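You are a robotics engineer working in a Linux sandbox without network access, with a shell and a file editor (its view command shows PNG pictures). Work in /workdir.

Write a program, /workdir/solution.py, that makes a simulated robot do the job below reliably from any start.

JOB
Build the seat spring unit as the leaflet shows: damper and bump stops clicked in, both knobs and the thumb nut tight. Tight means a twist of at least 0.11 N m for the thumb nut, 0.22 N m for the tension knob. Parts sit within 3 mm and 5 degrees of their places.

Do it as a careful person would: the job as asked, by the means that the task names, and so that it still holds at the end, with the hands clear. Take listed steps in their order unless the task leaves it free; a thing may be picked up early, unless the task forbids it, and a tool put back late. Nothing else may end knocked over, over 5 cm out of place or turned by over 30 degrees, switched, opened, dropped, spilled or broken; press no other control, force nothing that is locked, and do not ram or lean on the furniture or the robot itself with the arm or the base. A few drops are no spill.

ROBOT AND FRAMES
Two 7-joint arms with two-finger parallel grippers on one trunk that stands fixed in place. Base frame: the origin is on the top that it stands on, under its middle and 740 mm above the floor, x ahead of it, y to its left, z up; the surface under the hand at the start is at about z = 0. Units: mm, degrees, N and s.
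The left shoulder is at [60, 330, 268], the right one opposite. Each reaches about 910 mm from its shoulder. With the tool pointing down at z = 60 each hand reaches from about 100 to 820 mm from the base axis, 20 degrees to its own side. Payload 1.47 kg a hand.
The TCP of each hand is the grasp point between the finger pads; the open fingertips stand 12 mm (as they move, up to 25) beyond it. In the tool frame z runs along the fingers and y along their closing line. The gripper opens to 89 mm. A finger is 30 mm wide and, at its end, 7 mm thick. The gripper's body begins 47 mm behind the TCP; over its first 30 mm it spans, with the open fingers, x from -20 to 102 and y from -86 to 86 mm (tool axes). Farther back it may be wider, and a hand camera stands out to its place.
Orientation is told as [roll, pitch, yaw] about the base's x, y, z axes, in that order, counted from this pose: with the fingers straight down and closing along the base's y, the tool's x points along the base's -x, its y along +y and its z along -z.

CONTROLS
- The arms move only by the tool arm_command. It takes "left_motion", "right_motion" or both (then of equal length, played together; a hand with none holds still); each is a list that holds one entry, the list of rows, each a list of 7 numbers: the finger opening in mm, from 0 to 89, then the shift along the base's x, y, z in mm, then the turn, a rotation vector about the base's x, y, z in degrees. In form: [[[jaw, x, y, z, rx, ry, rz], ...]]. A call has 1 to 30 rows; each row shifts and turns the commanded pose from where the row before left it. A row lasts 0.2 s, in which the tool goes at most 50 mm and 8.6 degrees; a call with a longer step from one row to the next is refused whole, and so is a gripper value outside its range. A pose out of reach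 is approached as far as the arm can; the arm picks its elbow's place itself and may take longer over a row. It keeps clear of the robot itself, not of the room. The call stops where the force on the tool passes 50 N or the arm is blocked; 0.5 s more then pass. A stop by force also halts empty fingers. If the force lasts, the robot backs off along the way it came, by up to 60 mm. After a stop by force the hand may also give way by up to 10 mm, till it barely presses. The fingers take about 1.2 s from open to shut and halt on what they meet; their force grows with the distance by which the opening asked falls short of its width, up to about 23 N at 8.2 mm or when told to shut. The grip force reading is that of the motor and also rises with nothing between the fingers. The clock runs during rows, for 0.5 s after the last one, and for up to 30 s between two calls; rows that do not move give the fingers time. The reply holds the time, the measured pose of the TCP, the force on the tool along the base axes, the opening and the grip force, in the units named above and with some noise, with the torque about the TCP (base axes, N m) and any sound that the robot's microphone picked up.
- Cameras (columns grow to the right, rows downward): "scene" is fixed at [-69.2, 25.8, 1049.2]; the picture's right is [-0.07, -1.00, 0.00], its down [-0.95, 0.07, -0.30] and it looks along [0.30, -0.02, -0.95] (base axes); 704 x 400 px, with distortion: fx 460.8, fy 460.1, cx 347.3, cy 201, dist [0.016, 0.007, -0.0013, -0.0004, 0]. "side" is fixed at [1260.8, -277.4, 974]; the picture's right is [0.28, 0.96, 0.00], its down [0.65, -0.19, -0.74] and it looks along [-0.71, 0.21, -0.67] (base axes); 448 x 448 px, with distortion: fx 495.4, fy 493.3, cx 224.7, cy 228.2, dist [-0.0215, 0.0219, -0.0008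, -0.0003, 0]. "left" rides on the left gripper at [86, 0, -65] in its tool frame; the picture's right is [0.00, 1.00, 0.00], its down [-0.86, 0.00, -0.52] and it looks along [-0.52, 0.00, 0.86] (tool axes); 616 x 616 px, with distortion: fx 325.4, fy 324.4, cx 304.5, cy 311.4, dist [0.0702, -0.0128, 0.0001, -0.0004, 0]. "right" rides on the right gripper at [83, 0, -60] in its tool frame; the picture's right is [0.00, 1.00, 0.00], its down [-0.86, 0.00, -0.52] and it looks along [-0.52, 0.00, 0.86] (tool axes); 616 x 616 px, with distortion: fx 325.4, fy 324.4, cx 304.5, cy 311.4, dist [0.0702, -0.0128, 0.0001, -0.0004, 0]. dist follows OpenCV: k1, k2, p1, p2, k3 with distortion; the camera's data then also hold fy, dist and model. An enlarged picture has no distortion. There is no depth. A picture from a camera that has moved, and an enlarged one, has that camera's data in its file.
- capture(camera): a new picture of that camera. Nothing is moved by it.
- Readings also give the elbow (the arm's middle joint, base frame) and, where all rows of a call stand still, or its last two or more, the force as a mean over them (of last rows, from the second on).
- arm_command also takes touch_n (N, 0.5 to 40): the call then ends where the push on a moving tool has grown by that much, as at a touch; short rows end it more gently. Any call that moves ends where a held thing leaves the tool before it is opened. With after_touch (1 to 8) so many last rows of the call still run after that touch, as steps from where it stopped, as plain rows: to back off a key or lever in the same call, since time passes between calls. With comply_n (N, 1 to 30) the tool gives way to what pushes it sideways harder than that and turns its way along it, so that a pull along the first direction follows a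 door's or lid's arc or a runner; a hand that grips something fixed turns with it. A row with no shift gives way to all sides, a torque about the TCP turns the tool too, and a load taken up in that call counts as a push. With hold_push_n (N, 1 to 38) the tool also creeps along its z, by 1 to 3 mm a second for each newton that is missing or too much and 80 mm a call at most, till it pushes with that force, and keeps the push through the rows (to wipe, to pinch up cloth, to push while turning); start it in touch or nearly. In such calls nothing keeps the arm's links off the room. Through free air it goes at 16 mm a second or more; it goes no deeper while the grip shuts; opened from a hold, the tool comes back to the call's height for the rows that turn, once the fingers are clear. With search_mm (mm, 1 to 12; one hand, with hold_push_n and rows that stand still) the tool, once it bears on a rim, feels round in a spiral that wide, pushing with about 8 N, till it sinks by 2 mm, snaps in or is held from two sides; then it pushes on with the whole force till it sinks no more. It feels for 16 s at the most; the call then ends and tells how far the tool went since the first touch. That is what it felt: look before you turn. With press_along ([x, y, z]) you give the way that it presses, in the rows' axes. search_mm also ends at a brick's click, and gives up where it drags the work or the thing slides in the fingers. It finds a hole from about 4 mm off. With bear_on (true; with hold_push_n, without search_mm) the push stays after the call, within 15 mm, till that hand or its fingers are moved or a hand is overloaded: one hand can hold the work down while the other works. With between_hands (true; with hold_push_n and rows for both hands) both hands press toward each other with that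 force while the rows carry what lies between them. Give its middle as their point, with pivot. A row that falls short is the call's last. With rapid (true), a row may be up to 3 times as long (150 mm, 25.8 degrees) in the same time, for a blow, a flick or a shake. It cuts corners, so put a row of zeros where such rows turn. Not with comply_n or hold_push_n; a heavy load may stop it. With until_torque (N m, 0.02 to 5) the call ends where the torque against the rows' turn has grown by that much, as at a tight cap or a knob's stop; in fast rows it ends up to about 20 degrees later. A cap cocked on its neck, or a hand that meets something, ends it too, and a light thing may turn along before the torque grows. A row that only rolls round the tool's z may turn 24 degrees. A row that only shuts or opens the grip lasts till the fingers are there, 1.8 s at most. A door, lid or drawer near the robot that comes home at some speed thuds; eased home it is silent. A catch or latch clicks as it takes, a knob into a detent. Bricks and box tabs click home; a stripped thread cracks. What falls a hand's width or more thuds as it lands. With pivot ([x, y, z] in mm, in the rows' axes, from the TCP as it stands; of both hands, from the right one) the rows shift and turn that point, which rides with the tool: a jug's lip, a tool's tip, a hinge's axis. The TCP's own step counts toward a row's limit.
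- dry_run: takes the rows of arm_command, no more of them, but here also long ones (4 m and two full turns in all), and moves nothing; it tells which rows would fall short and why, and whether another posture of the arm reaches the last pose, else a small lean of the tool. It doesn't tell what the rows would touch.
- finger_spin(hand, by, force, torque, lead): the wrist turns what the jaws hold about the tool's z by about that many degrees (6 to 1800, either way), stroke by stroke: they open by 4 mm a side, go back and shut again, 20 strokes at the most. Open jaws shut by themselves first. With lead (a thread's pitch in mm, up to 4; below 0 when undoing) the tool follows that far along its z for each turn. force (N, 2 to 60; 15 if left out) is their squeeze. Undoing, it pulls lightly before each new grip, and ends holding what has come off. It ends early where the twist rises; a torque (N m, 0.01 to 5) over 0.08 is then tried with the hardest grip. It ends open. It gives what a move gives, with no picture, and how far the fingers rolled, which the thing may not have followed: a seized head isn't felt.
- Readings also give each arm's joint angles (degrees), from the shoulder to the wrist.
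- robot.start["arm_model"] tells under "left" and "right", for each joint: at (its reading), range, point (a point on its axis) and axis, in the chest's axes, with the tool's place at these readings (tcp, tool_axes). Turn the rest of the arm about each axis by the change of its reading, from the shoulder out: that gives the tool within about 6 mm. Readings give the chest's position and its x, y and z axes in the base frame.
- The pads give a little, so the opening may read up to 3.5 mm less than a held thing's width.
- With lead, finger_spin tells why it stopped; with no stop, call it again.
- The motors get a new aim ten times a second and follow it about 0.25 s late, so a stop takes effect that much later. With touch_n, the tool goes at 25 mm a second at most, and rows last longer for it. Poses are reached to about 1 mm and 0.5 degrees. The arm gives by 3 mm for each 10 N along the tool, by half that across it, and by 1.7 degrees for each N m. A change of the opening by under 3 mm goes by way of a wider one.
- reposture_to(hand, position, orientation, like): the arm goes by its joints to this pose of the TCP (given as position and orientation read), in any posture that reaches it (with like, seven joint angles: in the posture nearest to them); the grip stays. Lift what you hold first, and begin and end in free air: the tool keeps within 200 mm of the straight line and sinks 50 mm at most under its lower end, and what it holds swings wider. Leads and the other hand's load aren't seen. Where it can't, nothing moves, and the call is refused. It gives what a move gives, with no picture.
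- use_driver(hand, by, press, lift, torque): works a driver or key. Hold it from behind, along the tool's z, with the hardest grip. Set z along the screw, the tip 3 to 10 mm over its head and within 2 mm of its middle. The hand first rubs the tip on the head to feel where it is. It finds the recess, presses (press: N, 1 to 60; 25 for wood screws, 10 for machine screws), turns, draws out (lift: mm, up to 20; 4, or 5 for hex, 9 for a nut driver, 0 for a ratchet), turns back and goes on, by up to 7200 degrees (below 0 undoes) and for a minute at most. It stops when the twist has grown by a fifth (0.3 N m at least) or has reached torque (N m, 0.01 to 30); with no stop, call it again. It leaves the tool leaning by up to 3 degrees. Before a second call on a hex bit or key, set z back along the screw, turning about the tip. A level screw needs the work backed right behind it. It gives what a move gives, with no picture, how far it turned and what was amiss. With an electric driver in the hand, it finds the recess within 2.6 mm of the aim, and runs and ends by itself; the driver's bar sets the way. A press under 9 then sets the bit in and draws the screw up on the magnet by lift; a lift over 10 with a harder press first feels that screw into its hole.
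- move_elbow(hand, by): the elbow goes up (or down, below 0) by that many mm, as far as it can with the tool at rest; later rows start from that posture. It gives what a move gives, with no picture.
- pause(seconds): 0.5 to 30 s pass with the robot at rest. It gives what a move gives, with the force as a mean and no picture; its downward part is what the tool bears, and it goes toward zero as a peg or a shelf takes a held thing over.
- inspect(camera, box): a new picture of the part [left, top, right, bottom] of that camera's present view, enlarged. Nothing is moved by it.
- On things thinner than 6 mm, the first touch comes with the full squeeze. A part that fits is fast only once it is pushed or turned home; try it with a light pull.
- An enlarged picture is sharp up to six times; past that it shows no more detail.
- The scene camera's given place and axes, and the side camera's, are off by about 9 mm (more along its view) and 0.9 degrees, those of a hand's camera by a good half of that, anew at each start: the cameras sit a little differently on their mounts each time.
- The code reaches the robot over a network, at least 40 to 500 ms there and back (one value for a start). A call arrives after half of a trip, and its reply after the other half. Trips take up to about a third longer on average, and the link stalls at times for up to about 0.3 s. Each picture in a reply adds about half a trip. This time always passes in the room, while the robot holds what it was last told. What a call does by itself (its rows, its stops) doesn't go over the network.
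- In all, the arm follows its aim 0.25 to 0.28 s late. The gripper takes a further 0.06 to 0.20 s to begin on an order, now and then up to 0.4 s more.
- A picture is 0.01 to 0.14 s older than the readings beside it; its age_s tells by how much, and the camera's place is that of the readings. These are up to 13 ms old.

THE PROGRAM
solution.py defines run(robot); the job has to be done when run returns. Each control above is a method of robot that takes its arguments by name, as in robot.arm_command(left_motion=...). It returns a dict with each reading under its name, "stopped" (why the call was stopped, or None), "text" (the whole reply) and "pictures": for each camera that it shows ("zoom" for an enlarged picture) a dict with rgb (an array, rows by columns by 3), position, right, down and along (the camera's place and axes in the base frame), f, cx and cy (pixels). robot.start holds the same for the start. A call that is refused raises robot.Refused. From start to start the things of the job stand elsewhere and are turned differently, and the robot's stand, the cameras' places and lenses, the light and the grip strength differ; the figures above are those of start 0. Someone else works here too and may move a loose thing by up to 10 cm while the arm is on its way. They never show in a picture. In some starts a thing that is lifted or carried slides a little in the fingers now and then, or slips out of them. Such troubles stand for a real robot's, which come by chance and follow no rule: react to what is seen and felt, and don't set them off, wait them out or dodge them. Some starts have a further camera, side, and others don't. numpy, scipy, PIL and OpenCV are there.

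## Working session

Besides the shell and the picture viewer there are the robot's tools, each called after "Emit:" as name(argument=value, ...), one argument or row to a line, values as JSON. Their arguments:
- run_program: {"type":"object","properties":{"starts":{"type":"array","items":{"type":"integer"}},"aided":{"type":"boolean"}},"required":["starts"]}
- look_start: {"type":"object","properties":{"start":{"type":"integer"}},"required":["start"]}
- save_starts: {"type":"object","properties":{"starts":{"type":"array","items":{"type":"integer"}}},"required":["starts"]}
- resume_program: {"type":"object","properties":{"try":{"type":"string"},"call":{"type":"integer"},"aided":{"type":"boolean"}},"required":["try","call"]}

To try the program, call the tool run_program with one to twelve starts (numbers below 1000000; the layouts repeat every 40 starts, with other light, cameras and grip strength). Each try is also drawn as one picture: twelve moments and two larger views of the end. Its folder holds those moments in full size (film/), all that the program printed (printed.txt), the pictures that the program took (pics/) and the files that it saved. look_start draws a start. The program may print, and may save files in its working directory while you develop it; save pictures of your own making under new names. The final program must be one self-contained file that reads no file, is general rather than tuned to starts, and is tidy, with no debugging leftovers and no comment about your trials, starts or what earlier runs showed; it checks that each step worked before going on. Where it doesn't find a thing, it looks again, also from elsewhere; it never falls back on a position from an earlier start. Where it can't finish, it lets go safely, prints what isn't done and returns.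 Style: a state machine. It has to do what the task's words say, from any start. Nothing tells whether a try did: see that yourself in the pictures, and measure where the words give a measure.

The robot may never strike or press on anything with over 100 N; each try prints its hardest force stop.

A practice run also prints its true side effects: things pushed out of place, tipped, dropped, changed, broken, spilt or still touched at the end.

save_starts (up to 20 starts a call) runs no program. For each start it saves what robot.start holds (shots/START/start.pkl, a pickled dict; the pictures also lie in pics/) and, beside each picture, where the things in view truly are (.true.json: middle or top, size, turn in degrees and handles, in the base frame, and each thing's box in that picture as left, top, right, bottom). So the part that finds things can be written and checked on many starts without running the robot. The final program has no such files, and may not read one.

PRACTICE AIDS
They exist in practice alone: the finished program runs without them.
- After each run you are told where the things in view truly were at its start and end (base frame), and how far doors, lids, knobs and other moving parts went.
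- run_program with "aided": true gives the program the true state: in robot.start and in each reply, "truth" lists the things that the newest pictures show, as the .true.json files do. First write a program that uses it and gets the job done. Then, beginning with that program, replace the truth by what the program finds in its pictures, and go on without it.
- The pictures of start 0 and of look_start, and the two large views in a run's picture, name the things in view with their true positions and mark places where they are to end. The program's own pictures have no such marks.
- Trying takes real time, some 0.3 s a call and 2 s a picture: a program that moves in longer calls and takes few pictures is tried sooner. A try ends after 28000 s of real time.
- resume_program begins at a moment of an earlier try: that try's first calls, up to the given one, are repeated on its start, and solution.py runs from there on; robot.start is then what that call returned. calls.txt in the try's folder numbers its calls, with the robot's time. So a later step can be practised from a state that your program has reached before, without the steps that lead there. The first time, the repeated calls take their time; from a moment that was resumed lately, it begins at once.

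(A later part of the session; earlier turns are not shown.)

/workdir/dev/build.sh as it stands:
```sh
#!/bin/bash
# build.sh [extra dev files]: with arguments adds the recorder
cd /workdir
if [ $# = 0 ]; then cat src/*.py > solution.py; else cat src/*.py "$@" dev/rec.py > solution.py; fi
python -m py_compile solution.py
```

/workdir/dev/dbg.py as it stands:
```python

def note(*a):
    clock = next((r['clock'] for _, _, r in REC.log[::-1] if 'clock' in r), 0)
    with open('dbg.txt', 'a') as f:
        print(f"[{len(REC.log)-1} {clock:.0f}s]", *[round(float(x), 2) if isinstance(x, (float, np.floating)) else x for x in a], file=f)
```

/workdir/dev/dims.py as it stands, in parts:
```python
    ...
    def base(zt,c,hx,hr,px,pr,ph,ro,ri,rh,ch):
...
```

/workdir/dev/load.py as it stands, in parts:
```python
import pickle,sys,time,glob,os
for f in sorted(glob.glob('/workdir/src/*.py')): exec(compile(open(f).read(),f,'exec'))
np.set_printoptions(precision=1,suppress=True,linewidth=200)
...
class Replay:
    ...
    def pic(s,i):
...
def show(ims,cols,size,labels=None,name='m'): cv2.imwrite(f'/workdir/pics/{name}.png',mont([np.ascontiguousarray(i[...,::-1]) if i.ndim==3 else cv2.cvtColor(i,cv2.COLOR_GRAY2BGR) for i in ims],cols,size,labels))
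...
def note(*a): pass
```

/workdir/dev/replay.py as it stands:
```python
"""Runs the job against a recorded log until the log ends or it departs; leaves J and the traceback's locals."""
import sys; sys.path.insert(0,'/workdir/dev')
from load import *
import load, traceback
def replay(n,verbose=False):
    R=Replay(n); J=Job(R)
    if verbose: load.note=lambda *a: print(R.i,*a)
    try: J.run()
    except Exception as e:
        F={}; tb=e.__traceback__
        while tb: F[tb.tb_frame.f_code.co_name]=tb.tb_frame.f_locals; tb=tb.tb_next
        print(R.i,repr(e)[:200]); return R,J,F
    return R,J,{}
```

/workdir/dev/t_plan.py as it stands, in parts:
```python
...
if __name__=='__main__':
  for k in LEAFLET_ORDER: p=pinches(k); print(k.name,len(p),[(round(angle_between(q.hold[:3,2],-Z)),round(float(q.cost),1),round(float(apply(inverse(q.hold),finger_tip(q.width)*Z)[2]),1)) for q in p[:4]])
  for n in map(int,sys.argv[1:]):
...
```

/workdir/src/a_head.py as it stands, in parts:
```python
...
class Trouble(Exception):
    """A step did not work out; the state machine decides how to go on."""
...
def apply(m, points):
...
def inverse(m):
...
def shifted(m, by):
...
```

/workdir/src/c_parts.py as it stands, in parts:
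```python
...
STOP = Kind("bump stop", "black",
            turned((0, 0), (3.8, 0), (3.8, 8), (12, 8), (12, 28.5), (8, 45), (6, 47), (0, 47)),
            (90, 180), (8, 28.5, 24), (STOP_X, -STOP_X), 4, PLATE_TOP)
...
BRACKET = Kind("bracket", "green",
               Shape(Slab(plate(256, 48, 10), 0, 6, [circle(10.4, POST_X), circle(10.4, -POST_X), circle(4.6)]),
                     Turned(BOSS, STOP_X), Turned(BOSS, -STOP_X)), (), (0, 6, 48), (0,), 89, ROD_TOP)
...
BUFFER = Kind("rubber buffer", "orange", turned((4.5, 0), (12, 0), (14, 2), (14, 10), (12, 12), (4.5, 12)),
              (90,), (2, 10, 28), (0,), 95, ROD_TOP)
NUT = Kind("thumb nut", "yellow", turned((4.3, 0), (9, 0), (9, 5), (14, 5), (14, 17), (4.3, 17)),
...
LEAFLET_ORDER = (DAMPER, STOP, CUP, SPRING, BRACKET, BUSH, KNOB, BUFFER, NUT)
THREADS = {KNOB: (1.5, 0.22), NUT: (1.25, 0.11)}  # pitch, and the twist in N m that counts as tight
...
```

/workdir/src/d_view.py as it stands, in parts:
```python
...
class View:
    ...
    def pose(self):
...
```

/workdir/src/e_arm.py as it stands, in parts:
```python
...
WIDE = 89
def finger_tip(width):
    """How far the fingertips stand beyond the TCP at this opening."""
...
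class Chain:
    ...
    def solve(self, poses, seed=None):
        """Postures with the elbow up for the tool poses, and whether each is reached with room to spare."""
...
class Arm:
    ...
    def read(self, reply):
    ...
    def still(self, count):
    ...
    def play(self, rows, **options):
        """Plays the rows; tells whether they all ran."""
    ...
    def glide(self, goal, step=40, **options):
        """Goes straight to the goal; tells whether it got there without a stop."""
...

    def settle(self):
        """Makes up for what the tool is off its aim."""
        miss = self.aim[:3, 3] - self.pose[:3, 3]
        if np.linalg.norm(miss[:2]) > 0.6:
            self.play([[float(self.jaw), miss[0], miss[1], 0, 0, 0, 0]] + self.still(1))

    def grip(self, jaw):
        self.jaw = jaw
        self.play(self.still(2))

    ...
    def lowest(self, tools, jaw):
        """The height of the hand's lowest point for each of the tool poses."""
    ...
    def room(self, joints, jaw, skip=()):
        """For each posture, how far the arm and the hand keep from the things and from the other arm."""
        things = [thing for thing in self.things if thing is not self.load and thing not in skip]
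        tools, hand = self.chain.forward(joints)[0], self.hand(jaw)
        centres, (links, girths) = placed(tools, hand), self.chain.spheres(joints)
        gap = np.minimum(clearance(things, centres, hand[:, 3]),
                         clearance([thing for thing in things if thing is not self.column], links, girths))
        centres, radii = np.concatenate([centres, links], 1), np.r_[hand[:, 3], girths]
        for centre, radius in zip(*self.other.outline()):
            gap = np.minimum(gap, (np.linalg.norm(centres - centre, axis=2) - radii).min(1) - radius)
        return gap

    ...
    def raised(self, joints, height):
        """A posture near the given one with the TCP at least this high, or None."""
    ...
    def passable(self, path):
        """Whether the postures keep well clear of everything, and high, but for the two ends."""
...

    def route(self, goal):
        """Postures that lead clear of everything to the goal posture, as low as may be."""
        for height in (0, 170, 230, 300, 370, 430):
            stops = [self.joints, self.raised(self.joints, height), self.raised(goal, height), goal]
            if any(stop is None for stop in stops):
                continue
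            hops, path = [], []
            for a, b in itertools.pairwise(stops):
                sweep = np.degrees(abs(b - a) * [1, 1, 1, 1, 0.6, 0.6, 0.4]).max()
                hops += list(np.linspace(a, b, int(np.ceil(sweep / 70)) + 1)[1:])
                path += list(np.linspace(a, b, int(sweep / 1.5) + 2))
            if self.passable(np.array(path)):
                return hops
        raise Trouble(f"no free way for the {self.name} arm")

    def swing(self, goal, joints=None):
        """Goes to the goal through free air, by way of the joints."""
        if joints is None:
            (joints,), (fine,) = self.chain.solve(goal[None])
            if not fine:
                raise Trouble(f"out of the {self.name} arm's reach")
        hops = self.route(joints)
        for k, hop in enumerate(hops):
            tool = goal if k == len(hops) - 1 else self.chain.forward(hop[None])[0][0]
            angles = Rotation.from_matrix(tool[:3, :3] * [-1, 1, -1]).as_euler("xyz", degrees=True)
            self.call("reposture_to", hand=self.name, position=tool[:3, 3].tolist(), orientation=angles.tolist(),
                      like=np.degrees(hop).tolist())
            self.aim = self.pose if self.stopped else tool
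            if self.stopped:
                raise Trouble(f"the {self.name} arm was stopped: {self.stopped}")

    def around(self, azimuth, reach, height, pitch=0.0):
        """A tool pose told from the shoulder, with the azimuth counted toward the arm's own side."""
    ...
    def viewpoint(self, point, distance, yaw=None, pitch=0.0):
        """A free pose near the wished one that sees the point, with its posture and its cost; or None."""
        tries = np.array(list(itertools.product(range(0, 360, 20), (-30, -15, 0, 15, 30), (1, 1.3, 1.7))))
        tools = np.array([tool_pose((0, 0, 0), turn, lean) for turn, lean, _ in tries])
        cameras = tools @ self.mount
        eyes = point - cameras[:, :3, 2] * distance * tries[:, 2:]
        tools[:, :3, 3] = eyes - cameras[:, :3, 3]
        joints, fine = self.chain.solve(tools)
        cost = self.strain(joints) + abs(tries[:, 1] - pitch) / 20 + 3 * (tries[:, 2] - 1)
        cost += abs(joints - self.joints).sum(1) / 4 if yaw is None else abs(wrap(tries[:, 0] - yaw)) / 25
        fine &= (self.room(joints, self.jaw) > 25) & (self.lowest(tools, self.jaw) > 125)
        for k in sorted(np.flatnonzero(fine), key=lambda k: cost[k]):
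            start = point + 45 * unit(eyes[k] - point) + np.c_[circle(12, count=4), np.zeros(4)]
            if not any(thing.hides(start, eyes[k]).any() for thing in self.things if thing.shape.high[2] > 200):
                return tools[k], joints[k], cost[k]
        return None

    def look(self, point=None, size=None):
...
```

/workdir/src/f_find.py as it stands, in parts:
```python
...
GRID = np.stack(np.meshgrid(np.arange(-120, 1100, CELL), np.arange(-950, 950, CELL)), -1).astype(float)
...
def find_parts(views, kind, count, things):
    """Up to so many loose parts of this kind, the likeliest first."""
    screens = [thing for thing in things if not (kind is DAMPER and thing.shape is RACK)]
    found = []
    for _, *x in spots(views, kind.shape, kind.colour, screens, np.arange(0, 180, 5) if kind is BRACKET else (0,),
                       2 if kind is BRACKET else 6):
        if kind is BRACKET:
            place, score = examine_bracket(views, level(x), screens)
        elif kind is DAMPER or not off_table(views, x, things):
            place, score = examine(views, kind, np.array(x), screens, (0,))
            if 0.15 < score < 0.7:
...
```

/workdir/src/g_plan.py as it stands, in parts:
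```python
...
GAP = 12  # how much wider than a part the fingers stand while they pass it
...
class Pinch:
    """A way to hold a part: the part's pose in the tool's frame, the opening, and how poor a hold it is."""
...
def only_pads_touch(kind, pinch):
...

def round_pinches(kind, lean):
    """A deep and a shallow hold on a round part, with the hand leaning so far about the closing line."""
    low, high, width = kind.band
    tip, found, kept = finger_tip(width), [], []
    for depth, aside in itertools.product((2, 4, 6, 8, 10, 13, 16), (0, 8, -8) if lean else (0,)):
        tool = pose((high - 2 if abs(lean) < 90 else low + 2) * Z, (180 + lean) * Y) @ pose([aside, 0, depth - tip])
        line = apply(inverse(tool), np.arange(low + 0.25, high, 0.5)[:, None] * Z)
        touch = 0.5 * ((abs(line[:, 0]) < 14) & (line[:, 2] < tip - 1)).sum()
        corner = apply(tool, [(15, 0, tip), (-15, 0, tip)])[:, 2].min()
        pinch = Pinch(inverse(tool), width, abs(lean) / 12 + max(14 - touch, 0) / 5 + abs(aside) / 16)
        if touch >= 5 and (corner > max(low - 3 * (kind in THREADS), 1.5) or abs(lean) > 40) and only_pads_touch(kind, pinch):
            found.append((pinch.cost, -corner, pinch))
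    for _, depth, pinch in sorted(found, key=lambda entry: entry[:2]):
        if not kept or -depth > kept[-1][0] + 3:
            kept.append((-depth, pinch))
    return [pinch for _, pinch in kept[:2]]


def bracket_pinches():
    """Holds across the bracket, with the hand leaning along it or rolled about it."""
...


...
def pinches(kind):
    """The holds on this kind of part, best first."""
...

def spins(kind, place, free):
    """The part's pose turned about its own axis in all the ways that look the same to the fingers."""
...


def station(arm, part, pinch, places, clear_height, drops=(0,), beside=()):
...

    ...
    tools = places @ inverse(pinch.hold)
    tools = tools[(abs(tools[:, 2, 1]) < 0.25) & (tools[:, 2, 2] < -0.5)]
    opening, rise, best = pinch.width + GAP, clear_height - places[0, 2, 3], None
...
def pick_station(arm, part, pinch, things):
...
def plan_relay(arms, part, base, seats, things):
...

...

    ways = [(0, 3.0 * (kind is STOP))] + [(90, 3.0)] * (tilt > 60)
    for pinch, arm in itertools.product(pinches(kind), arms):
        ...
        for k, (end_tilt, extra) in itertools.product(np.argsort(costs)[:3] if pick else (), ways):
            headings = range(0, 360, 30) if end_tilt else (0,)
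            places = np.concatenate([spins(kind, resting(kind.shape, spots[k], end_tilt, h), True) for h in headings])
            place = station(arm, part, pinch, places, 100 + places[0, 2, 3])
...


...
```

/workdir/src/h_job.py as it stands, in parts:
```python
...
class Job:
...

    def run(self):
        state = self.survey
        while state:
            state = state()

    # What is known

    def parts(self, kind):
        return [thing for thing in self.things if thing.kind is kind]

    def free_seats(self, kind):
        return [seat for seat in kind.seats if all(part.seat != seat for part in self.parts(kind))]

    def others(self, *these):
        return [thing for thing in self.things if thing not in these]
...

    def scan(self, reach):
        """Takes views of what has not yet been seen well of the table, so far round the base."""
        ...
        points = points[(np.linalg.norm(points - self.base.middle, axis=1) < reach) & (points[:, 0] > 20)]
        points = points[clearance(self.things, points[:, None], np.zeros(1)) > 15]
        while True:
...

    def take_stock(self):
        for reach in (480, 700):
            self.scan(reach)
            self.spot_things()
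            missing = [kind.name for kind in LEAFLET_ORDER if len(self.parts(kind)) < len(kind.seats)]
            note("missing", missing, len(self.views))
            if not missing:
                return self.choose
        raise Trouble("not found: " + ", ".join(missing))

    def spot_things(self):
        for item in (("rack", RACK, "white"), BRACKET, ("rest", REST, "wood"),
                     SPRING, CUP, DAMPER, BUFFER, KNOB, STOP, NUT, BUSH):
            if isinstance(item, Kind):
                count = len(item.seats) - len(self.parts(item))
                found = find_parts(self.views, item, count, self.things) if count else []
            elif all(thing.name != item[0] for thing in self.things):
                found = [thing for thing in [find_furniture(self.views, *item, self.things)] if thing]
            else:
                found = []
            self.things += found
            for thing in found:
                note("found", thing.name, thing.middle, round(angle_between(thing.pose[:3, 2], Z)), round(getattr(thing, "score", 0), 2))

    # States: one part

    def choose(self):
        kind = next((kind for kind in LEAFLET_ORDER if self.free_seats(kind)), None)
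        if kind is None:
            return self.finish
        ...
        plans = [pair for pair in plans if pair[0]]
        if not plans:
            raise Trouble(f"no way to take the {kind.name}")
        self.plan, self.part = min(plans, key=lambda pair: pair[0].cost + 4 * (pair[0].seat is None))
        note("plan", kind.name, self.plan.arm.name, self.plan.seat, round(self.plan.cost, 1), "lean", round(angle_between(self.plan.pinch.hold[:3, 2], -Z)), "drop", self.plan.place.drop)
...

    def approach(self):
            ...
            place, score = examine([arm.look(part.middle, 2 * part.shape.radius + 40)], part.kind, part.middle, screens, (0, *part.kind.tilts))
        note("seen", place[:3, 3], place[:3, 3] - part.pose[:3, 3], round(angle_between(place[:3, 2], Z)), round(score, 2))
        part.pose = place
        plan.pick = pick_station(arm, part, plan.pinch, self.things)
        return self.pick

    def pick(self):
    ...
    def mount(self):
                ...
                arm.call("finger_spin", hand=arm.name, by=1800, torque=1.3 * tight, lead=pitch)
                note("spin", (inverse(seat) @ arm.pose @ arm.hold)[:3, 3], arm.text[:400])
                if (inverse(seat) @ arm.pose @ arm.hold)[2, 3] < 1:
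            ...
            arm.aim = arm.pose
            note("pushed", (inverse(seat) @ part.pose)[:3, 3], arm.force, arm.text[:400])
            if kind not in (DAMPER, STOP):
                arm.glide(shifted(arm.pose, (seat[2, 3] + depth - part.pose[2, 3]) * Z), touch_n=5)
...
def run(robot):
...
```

```bash
cd /workdir; export OMP_NUM_THREADS=1; cat > dev/ed.py <<'E'
def sub(p,a,b):
    p='/workdir/src/'+p+'.py'; s=open(p).read(); assert s.count(a)==1,(p,s.count(a),a); open(p,'w').write(s.replace(a,b))
def cut(p,a,b,new):
    p='/workdir/src/'+p+'.py'; s=open(p).read(); i=s.index(a); j=s.index(b,i) if b else len(s); open(p,'w').write(s[:i]+new+s[j:])
E
python - <<'E'
import sys; sys.path.insert(0,'dev')
from ed import *
cut('e_arm','    def settle','    def grip','''    def settle(self):
        """Makes up for what the tool is off its aim; the arm takes its aims in whole millimetres."""
        miss = (self.aim[:3, 3] - self.pose[:3, 3]) * [1, 1, 0]
        if abs(miss).max() > 0.6:
            self.play([[float(self.jaw), *np.round(miss).tolist(), 0.0, 0.0, 0.0]] + self.still(1))

''')
sub('e_arm','''        centres, radii = np.concatenate([centres, links], 1)''','''        gap = np.minimum(gap, (links[..., 2] - girths).min(1))
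        centres, radii = np.concatenate([centres, links], 1)''')
cut('e_arm','    def route','    def swing','''    def route(self, goal):
        """Postures that lead clear of everything to the goal posture, as low as may be; or None."""
        lifted = [[self.raised(end, height) for end in (self.joints, goal)] for height in (0, 170, 230, 300, 370, 430)]
        lifted = [pair for pair in lifted if pair[0] is not None and pair[1] is not None]
        detours, fine = self.chain.solve(np.array([self.around(azimuth, reach, 400) for azimuth in (0, -30, 35)
                                                   for reach in (420, 300)]))
        for detour, (first, last) in itertools.product([None, *detours[fine]], lifted):
            stops = [self.joints, first, last, goal]
            if detour is not None:
                stops.insert(2, np.r_[detour[:6], (first[6] + last[6]) / 2])
            hops, path = [], []
            for a, b in itertools.pairwise(stops):
                sweep = np.degrees(abs(b - a) * [1, 1, 1, 1, 0.6, 0.6, 0.4]).max()
                hops += list(np.linspace(a, b, int(np.ceil(sweep / 70)) + 1)[1:])
                path += list(np.linspace(a, b, int(sweep / 1.5) + 2))
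            if self.passable(np.array(path)):
                return hops
        return None

''')
sub('e_arm','''        hops = self.route(joints)
''','''        hops = self.route(joints)
        if hops is None:
            raise Trouble(f"no free way for the {self.name} arm")
''')
sub('e_arm',"(self.lowest(tools, self.jaw) > 125)","(self.lowest(tools, self.jaw) > 125) & (tools[:, 0, 3] > 60)")
sub('e_arm','''if thing.shape.high[2] > 200):
                return''','''if thing.shape.high[2] > 200):
                if self.route(joints[k]) is None:
                    continue
                return''')
cut('g_plan','def round_pinches','def bracket_pinches','''def round_pinches(kind, lean):
    """Holds on a round part, with the hand leaning so far about the closing line."""
    low, high, width = kind.band
    tip, found = finger_tip(width), []
    for depth, aside in itertools.product((2, 4, 6, 8, 10, 13, 16), (0, 6, -6, 11, -11) if lean else (0,)):
        middle = high - 2 if abs(lean) < 40 else low + 2 if abs(lean) > 140 else (low + high) / 2
        tool = pose(middle * Z, (180 + lean) * Y) @ pose([aside, 0, depth - tip])
        line = apply(inverse(tool), np.arange(low + 0.25, high, 0.5)[:, None] * Z)
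        line = line[(abs(line[:, 0]) < 14) & (line[:, 2] < tip - 1.5)]
        if len(line) >= 10 and (abs(lean) > 40 or apply(tool, tip * Z)[2] > low - 3 * (kind in THREADS)):
            bite = tip - line[:, 2].min()
            cost = min(abs(lean), 60) / 12 + max(14 - len(line) / 2, 0) / 5 + max(8 - bite, 0) / 4 + abs(aside) / 16
            found.append(Pinch(inverse(tool), width, cost))
    return found


''')
cut('g_plan','    if kind is BRACKET:\n        found = [pinch for','def spins','''    leans = [0] + [sense * lean for lean in (8, 16, 24, 30, 38, 45, 52, 60, 70, 90, 120, 135, 150) for sense in (1, -1)]
    found = bracket_pinches() if kind is BRACKET else [pinch for lean in leans for pinch in round_pinches(kind, lean)]
    return sorted((pinch for pinch in found if only_pads_touch(kind, pinch)), key=lambda pinch: pinch.cost)


''')
sub('g_plan',"(tools[:, 2, 2] < -0.5)]","(tools[:, 2, 2] < 0.05)]")
sub('g_plan','''    ways = [(0, 3.0 * (kind is STOP))] + [(90, 3.0)] * (tilt > 60)''','''    ways = [(0, 3.0 * (kind is STOP))] + [(90, 8.0)] * (tilt > 60)''')
sub('g_plan','''            headings = range(0, 360, 30) if end_tilt else (0,)
''','''            if best and pinch.cost + pick.cost + costs[k] + extra + 0.4 > best.cost:
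                continue
            headings = range(0, 360, 30) if end_tilt else (0,)
''')
cut('h_job','    def run(self)','    # What is known','''    def run(self):
        state = self.survey
        for _ in range(25):
            try:
                while state:
                    state = state()
                return
            except Trouble as trouble:
                note("TROUBLE", state.__name__, str(trouble)[:150])
                if self.plan is None:
                    raise
                state = self.recover

''')
cut('h_job','    def scan(','        points = points[clearance','''    def scan(self, centre, reach):
        """Takes views of what has not yet been seen well of the table, so far round the centre."""
        points = np.c_[GRID[::25, ::25].reshape(-1, 2), np.full(GRID[::25, ::25, 0].size, 15)]
        points = points[(np.linalg.norm((points - centre)[:, :2], axis=1) < reach) & (points[:, 0] > 20)]
''')
cut('h_job','    def take_stock','    def spot_things','''    def take_stock(self):
        nearby = [(self.part.middle, 130), (self.part.middle, 300)] if self.part else []
        for centre, reach in nearby + [(self.base.middle, 480), (self.base.middle, 750)]:
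            self.scan(centre, reach)
            self.spot_things()
            missing = [kind.name for kind in LEAFLET_ORDER if len(self.parts(kind)) < len(kind.seats)]
            note("missing", missing, len(self.views))
            if not missing:
                return self.choose
        self.plan = None
        raise Trouble("not found: " + ", ".join(missing))

    def recover(self):
        arm = self.plan.arm
        arm.load = None
        arm.grip(max(arm.width + GAP, 30))
        arm.aim = arm.pose
        arm.glide(shifted(arm.pose, max(170 - arm.pose[2, 3], 0) * Z))
        return self.lost

    def lost(self):
        if self.part in self.things:
            self.things.remove(self.part)
        self.views = []
        for arm in self.arms:
            arm.grip(WIDE)
        return self.take_stock

''')
sub('h_job','''        part.pose = place
        plan.pick = pick_station(arm, part, plan.pinch, self.things)
        return self.pick''','''        if score < 0.45:
            return self.lost
        part.pose = place
        plan.pick = pick_station(arm, part, plan.pinch, self.things)
        return self.pick if plan.pick else self.choose''')
sub('h_job','''        note("seen", place''','''        if place is None:
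            return self.lost
        note("seen", place''')
sub('h_job','''        if not plans:
''','''        if not plans:
            self.plan = None
''')
sub('h_job','arm.force, arm.text[:400])\n            if kind','arm.force, arm.text.split("chest axes")[1][55:])\n            if kind')
sub('h_job','arm.text[:400])','arm.text.split("chest axes")[1][55:])')
E
cat > /tmp/p.py <<'E'
import re
s=open('/workdir/dev/t_plan.py').read()
s=s.replace("  for k in LEAFLET_ORDER: p=pinches(k); print(","  for k in LEAFLET_ORDER*(len(sys.argv)<2): p=pinches(k); print(")
open('/workdir/dev/t_plan.py','w').write(s)
E
python /tmp/p.py; time python dev/t_plan.py; (python dev/t_plan.py 0 28 24 & python dev/t_plan.py 20 34 8; wait)
```

```text
damper 762 [(0, 1.1, 42.0), (8, 1.4, 40.1), (8, 1.4, 40.1), (0, 1.6, 44.0)]
bump stop 811 [(0, 0.0, 10.5), (0, 0.1, 13.5), (8, 0.7, 10.7), (8, 0.7, 10.7)]
spring cup 39 [(0, 1.6, 8.0), (8, 2.2, 8.1), (8, 2.2, 8.1), (8, 2.6, 8.9)]
spring 773 [(0, 0.0, 54.0), (0, 0.1, 57.0), (8, 0.7, 54.2), (8, 0.7, 54.2)]
bracket 130 [(0, 0.0, 1.0), (6, 1.0, -1.5), (6, 1.0, -1.5), (0, 1.2, 2.2)]
guide bush 725 [(0, 0.7, 14.5), (0, 1.1, 16.5), (8, 1.4, 14.6), (8, 1.4, 14.6)]
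tension knob 715 [(0, 0.8, 9.0), (0, 1.1, 11.0), (8, 1.5, 9.1), (8, 1.5, 9.1)]
rubber buffer 596 [(8, 2.2, 2.1), (8, 2.2, 2.1), (8, 2.6, 2.9), (8, 2.6, 2.9)]
thumb nut 751 [(0, 0.7, 5.0), (8, 1.1, 2.1), (8, 1.1, 2.1), (0, 1.1, 7.0)]
0 stop r 12.0(t70) > r 0.8(t0) | bracket NONE | knob r 4.8(t16) > l 1.6(t0) 32s
28 bush r 6.2(t30) 20s
20 bush r 7.8(t30) 61s
24  11s
34  61s
8 knob r 4.8(t24) > r 1.6(t0) 11s
real	0m4.607s
user	0m4.547s
sys	0m0.052s
```

```bash
cd /workdir; python - <<'E'
import sys; sys.path.insert(0,'dev')
from ed import *
sub('c_parts','(90,), (2, 10, 28)','(90,), (1, 11.5, 28)')
E
dev/build.sh dev/dbg.py
```

```text
(no output)
```

Emit:
run_program(
  starts=[8,24,13],
  aided=true,
)

```text
start 8: the program ran to its end; ended at 1377 s after 423 calls; force stops 1, the hardest at 50 N; side effects: none; picture: runs/010_start8/film.png
truly, at the start (base frame, mm): spring unit base middle [380.0, 50.0, 64.0], turned -90.0 degrees; seat bracket middle [165.0, -113.0, 12.0], turned 89.0 degrees; rubber buffer middle [672.0, -219.0, 6.0], turned 84.0 degrees; spring cup middle [382.0, 453.0, 10.0], turned 55.0 degrees; coil spring middle [332.0, 261.0, 36.0], turned 90.0 degrees; guide bush middle [416.0, -149.0, 14.0], turned 84.0 degrees; spring cup middle [432.0, 340.0, 10.0], turned 63.0 degrees; coil spring middle [151.0, 99.0, 36.0], turned 152.0 degrees; guide bush middle [240.0, -140.0, 14.0], turned -21.0 degrees; damper middle [452.0, -326.0, 55.0], turned -89.0 degrees; thumb nut middle [306.0, -160.0, 9.0], turned -18.0 degrees; bump stop middle [556.0, -176.0, 24.0], turned -50.0 degrees; tension knob middle [250.0, -237.0, 12.0], turned 59.0 degrees; bump stop middle [522.0, -422.0, 24.0], turned 88.0 degrees; tension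 knob middle [236.0, -370.0, 12.0], turned -155.0 degrees; bracket rest middle [250.0, 50.0, 6.0], turned -90.0 degrees
truly, at the end (base frame, mm): spring unit base middle [380.0, 50.0, 64.0], turned -90.0 degrees; seat bracket middle [380.0, 51.0, 101.0], turned -90.0 degrees; rubber buffer middle [380.0, 50.0, 100.0], turned -150.0 degrees; spring cup middle [380.0, -51.0, 21.0], turned 143.0 degrees; coil spring middle [381.0, 149.0, 53.0], turned -180.0 degrees; guide bush middle [380.0, 150.0, 94.0], turned -164.0 degrees; spring cup middle [380.0, 150.0, 21.0], turned -4.0 degrees; coil spring middle [380.0, -51.0, 53.0], turned -119.0 degrees; guide bush middle [380.0, -50.0, 94.0], turned 136.0 degrees; damper middle [380.0, 50.0, 67.0], turned 28.0 degrees; thumb nut middle [380.0, 50.0, 122.0], turned 153.0 degrees; bump stop middle [386.0, 101.0, 36.0], turned 53.0 degrees; tension knob middle [380.0, 150.0, 119.0], turned -149.0 degrees; bump stop middle [380.0, 2.0, 28.0], turned 24.0 degrees; tension knob middle [380.0, -50.0, 119.0], turned 84.0 degrees
calls 424 real 2117 cpu 125 began 04:24:25

start 24: the program ran to its end; ended at 485 s after 217 calls; force stops 1, the hardest at 50 N; side effects: none; picture: runs/010_start24/film.png
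truly, at the start (base frame, mm): spring unit base middle [380.0, 50.0, 64.0], turned -90.0 degrees; seat bracket middle [229.0, 305.0, 12.0], turned 78.0 degrees; rubber buffer middle [416.0, -398.0, 6.0], turned -13.0 degrees; spring cup middle [171.0, 122.0, 10.0], turned 145.0 degrees; coil spring middle [443.0, 395.0, 36.0], turned -76.0 degrees; guide bush middle [133.0, -64.0, 14.0], turned -48.0 degrees; spring cup middle [378.0, 275.0, 10.0], turned 102.0 degrees; coil spring middle [449.0, 493.0, 36.0], turned -103.0 degrees; guide bush middle [273.0, -191.0, 14.0], turned -40.0 degrees; damper middle [446.0, -305.0, 55.0], turned -90.0 degrees; thumb nut middle [338.0, -125.0, 9.0], turned -154.0 degrees; bump stop middle [254.0, -62.0, 24.0], turned -51.0 degrees; tension knob middle [158.0, -162.0, 12.0], turned -59.0 degrees; bump stop middle [557.0, -266.0, 24.0], turned 28.0 degrees; tension knob middle [257.0, -297.0, 12.0], turned -31.0 degrees; parts rack middle [420.0, -250.0, 9.0], turned -90.0 degrees
truly, at the end (base frame, mm): spring unit base middle [380.0, 50.0, 64.0], turned -90.0 degrees; seat bracket middle [229.0, 305.0, 12.0], turned 78.0 degrees; rubber buffer middle [416.0, -398.0, 6.0], turned -13.0 degrees; spring cup middle [380.0, 150.0, 22.0], turned -97.0 degrees; coil spring middle [379.0, 151.0, 53.0], turned 45.0 degrees; guide bush middle [133.0, -64.0, 14.0], turned -48.0 degrees; spring cup middle [380.0, -50.0, 22.0], turned -155.0 degrees; coil spring middle [380.0, -49.0, 53.0], turned -13.0 degrees; guide bush middle [273.0, -191.0, 14.0], turned -40.0 degrees; damper middle [304.0, 79.0, 19.0], turned -140.0 degrees; thumb nut middle [338.0, -125.0, 9.0], turned -154.0 degrees; bump stop middle [380.0, 98.0, 27.0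], turned 69.0 degrees; tension knob middle [158.0, -162.0, 12.0], turned -59.0 degrees; bump stop middle [374.0, 12.0, 36.0], turned 139.0 degrees; tension knob middle [257.0, -297.0, 12.0], turned -31.0 degrees; bracket rest middle [254.0, 107.0, 6.0], turned -93.0 degrees
CRASH Trouble('no way to take the bracket')
calls 218 real 631 cpu 80 began 04:24:25

start 13: the program ran to its end; ended at 1377 s after 365 calls; force stops 0; side effects: none; picture: runs/010_start13/film.png
truly, at the start (base frame, mm): spring unit base middle [406.0, 76.0, 64.0], turned -81.0 degrees; seat bracket middle [155.0, 29.0, 12.0], turned -102.0 degrees; rubber buffer middle [445.0, -402.0, 6.0], turned -171.0 degrees; spring cup middle [425.0, 319.0, 10.0], turned 123.0 degrees; coil spring middle [519.0, 291.0, 36.0], turned 105.0 degrees; guide bush middle [151.0, -177.0, 14.0], turned -31.0 degrees; spring cup middle [475.0, 403.0, 10.0], turned 18.0 degrees; coil spring middle [169.0, 243.0, 36.0], turned -8.0 degrees; guide bush middle [293.0, -365.0, 14.0], turned -69.0 degrees; damper middle [439.0, -234.0, 55.0], turned -72.0 degrees; thumb nut middle [404.0, -339.0, 9.0], turned 179.0 degrees; bump stop middle [207.0, -328.0, 24.0], turned 160.0 degrees; tension knob middle [578.0, -342.0, 12.0], turned -92.0 degrees; bump stop middle [298.0, -17.0, 24.0], turned 112.0 degrees; tension knob middle [239.0, -161.0, 12.0], turned -146.0 degrees; parts rack middle [397.0, -190.0, 9.0], turned -72.0 degrees
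truly, at the end (base frame, mm): spring unit base middle [406.0, 76.0, 64.0], turned -81.0 degrees; seat bracket middle [155.0, 29.0, 12.0], turned -102.0 degrees; rubber buffer middle [445.0, -402.0, 6.0], turned -171.0 degrees; spring cup middle [391.0, 175.0, 22.0], turned 14.0 degrees; coil spring middle [578.0, 229.0, 22.0], turned 42.0 degrees; guide bush middle [151.0, -177.0, 14.0], turned -31.0 degrees; spring cup middle [421.0, -23.0, 45.0], turned 123.0 degrees; coil spring middle [169.0, 243.0, 36.0], turned -8.0 degrees; guide bush middle [293.0, -365.0, 14.0], turned -69.0 degrees; damper middle [452.0, -6.0, 25.0], turned -98.0 degrees; thumb nut middle [404.0, -339.0, 9.0], turned 179.0 degrees; bump stop middle [414.0, 37.0, 36.0], turned 169.0 degrees; tension knob middle [578.0, -342.0, 12.0], turned -92.0 degrees; bump stop middle [399.0, 123.0, 27.0], turned -120.0 degrees; tension knob middle [239.0, -161.0, 12.0], turned -146.0 degrees; bracket rest middle [250.0, 50.0, 6.0], turned -90.0 degrees
calls 366 real 2240 cpu 1130 began 04:24:26
```

```bash
cd /workdir; cat > dev/d.sh <<'E'
#!/bin/bash
# d.sh RUN [pattern]: condensed notes
grep -v -E "found|^$" $(ls -d /workdir/runs/$1 | tail -1)/dbg.txt | sed -E 's/stopped in row ([0-9]+) \((left|right) hand\):/STOP/; s/the force on the tool changed by as much as was asked/touch/; s/; the commanded pose.*//; s/ +/ /g; s/\[ /[/g; s/ \]/]/g' | cut -c1-${2:-170}
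E
chmod +x dev/d.sh; dev/d.sh 010_start8 200 | grep -v -E "gripped|base \[" | head -120
```

```text
[25 57s] calibrated right 0.88 [380.2 49.9 0.] 89.97
[37 85s] calibrated left 0.78 [380. 49.9 0.] 90.05
[62 137s] missing [] 19
[62 137s] plan damper right 0 1.9 lean 0 drop 0
[68 180s] seen [451.8 -325.9 -0.] [-0.9 -1.1 -0.] 0 0.81
[73 192s] TROUBLE carry the right arm was stopped: stopped (right hand): the held thing left the tool
[81 205s] missing [] 2
[81 205s] plan damper right 0 1.9 lean 0 drop 0
[84 210s] seen [450.8 -325.4 -0.] [-0.8 -0.1 -0.] 0 0.82
[93 226s] held [-1.1 0.4 0.6 0.2 0. 0.] 0.96 25.7
[95 233s] over [1. 1. 18.1]
[96 234s] down [1.1 0.7 11.9] [0.7 -0.4 -0.4] STOP touch
[97 238s] pushed [-0.3 0.4 -0.7] [0. 1.6 -3.] eard: snap
STOP it sank and bears again, or is held from two sides
[100 242s] check [-0.4 -0.3 -1.3] 0.93
[100 242s] plan bump stop right 48 0.8 lean 0 drop 0
[103 247s] seen [555.1 -176.9 -0.] [-1. -0.2 -0.] 0 0.81
[112 262s] held [-0.3 0.2 0.1 -0.6 -3.2 -0.] 0.71 23.3
[113 266s] over [0.9 -2.4 53.5]
[114 268s] down [0.5 -1.9 53.1] [-0.5 -0.8 0.4] STOP touch
[115 285s] pushed [2.5 -6.3 49.6] [4. -11.5 10.5] .0001, 1.0]]
stops so far: 1, the hardest at 50 N
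[118 290s] check [0.9 2.6 -2.9] 0.37
[118 290s] plan bump stop right -48 0.8 lean 0 drop 0
[123 297s] seen [517.7 -443.1 -0.] [-5. -20.1 0.] 0 0.0
[127 305s] missing [] 1
[127 305s] plan bump stop right -48 6.3 lean 24 drop 0
[130 319s] seen [475. -496.9 12.] [-1.2 0.2 -0.] 90 0.74
[140 340s] held [-1.9 0.5 2.1 -0. 0.6 -0.6] 0.8 23.9
[142 344s] over [0.7 0.9 10.5]
[143 345s] down [1.2 0.5 8.7] [-0.9 -0.2 -0.5] STOP touch
[144 354s] pushed [-0.4 -1.5 0.4] [-0.5 -0.1 2.6] tops so far: 1, the hardest at 50 N
STOP it sank and bears again, or is held from two sides
[147 358s] check [1.2 -0.4 0.] 0.72
[147 358s] plan spring cup left 100 3.9 lean 0 drop 42
[152 372s] seen [432.9 339.7 0.] [0.8 -0.4 0.] 0 0.97
[163 393s] held [0.1 -0.2 0. -0.2 -0.5 0.] 0.94 29.8
[164 398s] over [0.5 0.3 118.4]
[165 402s] down [0.3 -0.5 43.2] [-3. -2.4 0.3] None
[168 406s] check [-0.3 0.7 0.6] 0.95
[168 406s] plan spring cup left -100 3.8 lean 0 drop 42
[172 417s] seen [381.6 453. 0.] [-0.3 -0.3 0.] 0 0.96
[183 436s] held [0.3 -0.1 -0.3 -0. -0.4 0.] 0.93 29.7
[185 443s] over [-0.7 0.4 118.3]
[186 444s] down [-0.7 -0.2 113.] [0.4 -0.2 0.] STOP touch
[187 453s] pushed [0.1 0.7 34.5] [0.2 1.7 4.1] 1.0]]
stops so far: 1, the hardest at 50 N
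[188 454s] down [-0.1 1.1 40.5] [0.5 0. -0.7] None
[191 458s] check [-0.8 -0.2 0.7] 0.89
[191 458s] plan spring left 100 1.3 lean 0 drop 0
[194 467s] seen [331.1 261.5 -0.] [-0.2 0.1 -0.] 0 0.84
[205 487s] held [-1.1 0.2 0.3 0.2 -0.6 0.] 0.89 44.1
[207 493s] over [0.7 0.3 114.]
[208 499s] down [-1.2 -0.9 0.1] [-0.2 -0.2 -2.1] STOP touch
[211 502s] check [1.2 -0.4 -0.7] 0.98
[211 502s] plan spring right -100 0.8 lean 0 drop 0
[218 519s] seen [151.5 98.3 -0.] [0.4 0.3 -0.] 0 0.92
[228 536s] held [-1.1 0.7 0.9 0.3 -0.7 0.] 0.95 42.7
[229 544s] over [0.1 0.1 114.7]
[230 550s] down [-1.9 0.1 0.1] [1. -0.8 -2.3] STOP touch
[233 553s] check [0.6 -1.8 -0.2] 0.96
[233 553s] plan bracket right 0 3.6 lean 0 drop 0
[236 557s] seen [165.6 -112.9 -0.5] [0.3 -0.3 -0.] 0 0.89
[243 571s] held [0.6 0.5 0.6 0.2 -0.3 -0.] 0.86 48.0
[244 579s] over [0.2 0.3 36.3]
[245 581s] down [0.2 -0.1 -0.7] [-0.8 -0.5 -5.1] STOP touch
[248 585s] check [-0.1 0.1 -0.6] 0.93
[248 585s] plan guide bush right 100 1.6 lean 0 drop 0
[253 595s] seen [416. -149. 0.] [-0.3 -0.1 -0.] 0 0.81
[262 611s] held [-0.6 0.7 0.9 0.4 -3.4 0.1] 0.77 28.9
[264 618s] over [-0.2 -0.3 48.9]
[265 621s] down [0.7 -1.5 22.5] [-0.5 -0.5 0.4] STOP touch
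[266 640s] pushed [1.1 -1.2 -1.7] [-8. -9. 11.6] .0001, 1.0]]
stops so far: 1, the hardest at 50 N
[267 641s] down [1.1 -1.2 -1.7] [-8.7 -10.2 12.5] None
[270 644s] check [1.3 0.5 -1.2] 0.65
[270 644s] plan guide bush right -100 2.5 lean 0 drop 0
[274 652s] seen [240.2 -140.4 -0.] [0.5 -0.5 -0.] 0 0.81
[284 670s] held [-0.2 0.5 1.2 -0. -3.3 0.] 0.78 28.3
[285 677s] over [-0.1 0. 53.5]
[286 678s] down [-0.4 0. 53.6] [0.1 0.1 -0.5] None
[289 682s] check [-0.2 0.3 -1.1] 0.64
[289 682s] plan tension knob right None 4.1 lean 16 drop 0
[293 695s] seen [251.1 -237.2 -0.] [0.5 -0. -0.] 0 0.68
[304 722s] plan tension knob right 100 1.6 lean 0 drop 0
[307 733s] seen [571.8 -201. -0.] [0.1 -0.2 -1.8] 0 0.73
[316 750s] held [-2.4 0.5 1.3 0. 0.2 0.1] 0.66 39.0
[318 758s] over [-0.7 0.1 20.6]
[319 760s] down [0.6 -1.1 11.6] [1.2 2. -0.7] STOP touch
[320 825s] spin [-0.6 -0.5 7.4] tops so far: 1, the hardest at 50 N
fingers rolled: 1050.0
strokes: 7
[321 891s] spin [1. -1.8 5.6] tops so far: 1, the hardest at 50 N
fingers rolled: 900.0
strokes: 6
[322 938s] spin [0.4 -0.6 3.6] tops so far: 1, the hardest at 50 N
fingers rolled: 363.0
strokes: 5
stopped: the twist at the wrist rose to the torque asked for
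[323 952s] spin [0.6 -0.7 3.6] tops so far: 1, the hardest at 50 N
fingers rolled: 1.0
strokes: 2
stopped: the twist at the wrist rose to the torque asked for
[324 964s] spin [0.8 -0.8 3.5] tops so far: 1, the hardest at 50 N
fingers rolled: 1.0
strokes: 2
stopped: the twist at the wrist rose to the torque asked for
[327 967s] check [0.4 -0.5 -4.2] 0.61
[327 967s] plan tension knob right None 4.7 lean 24 drop 0
[332 979s] seen [236.3 -370.3 -0.] [0.4 0.1 -0.] 0 0.67
[343 1006s] plan tension knob right -100 1.6 lean 0 drop 0
[349 1017s] seen [569.4 -201.1 -0.] [-0.2 0.9 -0.1] 0 0.73
[360 1040s] held [-1. 0.5 1.3 0.1 0.3 0.2] 0.68 38.7
[362 1047s] over [-1. -0.6 21.3]
[363 1048s] down [0.1 -0.3 15.3] [-0.5 0.6 0.3] STOP touch
[364 1112s] spin [-3.7 1.2 13.1] tops so far: 1, the hardest at 50 N
fingers rolled: 980.0
strokes: 6
[365 1178s] spin [-3.4 1.1 9.8] tops so far: 1, the hardest at 50 N
fingers rolled: 900.0
```

```bash
cd /workdir; dev/d.sh 010_start8 200 | grep -v -E "gripped|base \[|strokes" | sed -E 's/tops so far.*//' | tail -n +116 | head -40; python dev/log.py 010_start8 111 117
```

```text
fingers rolled: 360.0
stopped: the twist at the wrist rose to the torque asked for
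[367 1228s] spin [-3.1 -1.7 7.7] 
fingers rolled: 1.0
stopped: the twist at the wrist rose to the torque asked for
[368 1241s] spin [-3.4 -1.7 7.6] 
fingers rolled: 1.0
stopped: the twist at the wrist rose to the torque asked for
[371 1244s] check [1. -2.6 1.5] 0.3
[371 1244s] plan rubber buffer right 0 1.9 lean 0 drop 0
[376 1252s] seen [671.8 -218.2 0.] [-0.3 0.8 0.] 0 0.93
[385 1270s] held [0.3 0.3 -0.2 -0.3 -0.1 0.] 0.91 27.6
[387 1275s] over [-0. -1.4 31.6]
[388 1277s] down [-0.2 -0.6 5.5] [-0.6 1.1 -1.3] STOP touch
[389 1295s] pushed [1. -0.9 -1.9] [-5.3 -9.7 11.1] 1.0]]
s
[390 1297s] down [1. -0.9 -1.9] [-6.1 -11.7 12.1] None
[393 1300s] check [1.2 -0.3 -0.8] 0.92
[393 1300s] plan thumb nut right 0 1.8 lean 0 drop 0
[398 1307s] seen [305.5 -160. 0.] [-0.5 -0.4 0.] 0 0.89
[408 1326s] held [1.1 0.5 0. 0.3 -0.1 0.] 0.98 27.9
[409 1332s] over [-1.4 1. 23.9]
[410 1334s] down [-1.4 1. 23.9] [0. -0.1 -0.4] None
[411 1351s] spin [0.8 -1.6 21.4] 
fingers rolled: 0.0
stopped: the grip shut on nothing
[412 1354s] spin [0.8 -1.6 21.4] 
fingers rolled: 0.0
stopped: the jaws are shut, and hold nothing
[413 1356s] spin [0.8 -1.6 21.4] 
fingers rolled: 0.0
stopped: the jaws are shut, and hold nothing
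[414 1358s] spin [0.8 -1.6 21.4] 
fingers rolled: 0.0
stopped: the jaws are shut, and hold nothing
[415 1361s] spin [0.8 -1.6 21.4] 
fingers rolled: 0.0
stopped: the jaws are shut, and hold nothing
[418 1364s] check [0.8 0.3 6.9] 0.99
111 capture r 
112 inspect r 
113 arm_command r  14r jaw0 [   0.7   -0.  -123.    -0.1    0.    90. ] -> t266 [383.5  98.1  92.9] [ -0.4   0.1 178.8] w23.3 F[ 0.  -0.2  0.3] STOP stopped in row 10 (right hand): the force on the tool passed its limit at 50 N (the readings are from after th
114 arm_command r {'touch_n': 5} 6r jaw0 [ -2.5  -0.1 -55.5  -0.5  -0.   31.1] -> t268 [383.   97.7  92.5] [ -0.5   0.1 179.5] w23.3 F[-0.5 -0.8  0.4] STOP stopped in row 1 (right hand): the force on the tool changed by as much as was asked; the commanded pose now l
115 arm_command r {'hold_push_n': 25, 'search_mm': 4, 'press_along': [0, 0, -1]} 5r jaw0 [0. 0. 0. 0. 0. 0.] -> t285 [387.5  97.9  88.9] [  -3.4    0.1 -176.8] w23.3 F[  4.  -11.5  10.5]
116 arm_command r  2r jaw36 [0. 0. 0. 0. 0. 0.] -> t287 [389.1 100.   91.5] [  -3.8    0.1 -176.5] w35.5 F[3.2 3.2 1.9]
117 arm_command r  4r jaw36 [ 1.6  2.1 85.5  0.4  0.   0.3] -> t290 [378.3 104.8 169.2] [  -2.1    0.3 -176.5] w36.6 F[0.3 0.3 0.2]
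```

```bash
cd /workdir; export OMP_NUM_THREADS=1; cat > dev/pics.py <<'E'
import sys; sys.path.insert(0,'/workdir/dev')
from load import *
R=Replay(sys.argv[1]); cols,size=int(sys.argv[2]),int(sys.argv[3]); idx=[int(a) for a in sys.argv[4:]]
idx=[min(R.files,key=lambda j:abs(j-i)) for i in idx]
show([R.pic(i)[1]['rgb'] for i in idx],cols,size,idx)
E
python dev/pics.py 010_start8 4 380 111 112 118 147 262 270 316 327
```

```text
(no output)
```

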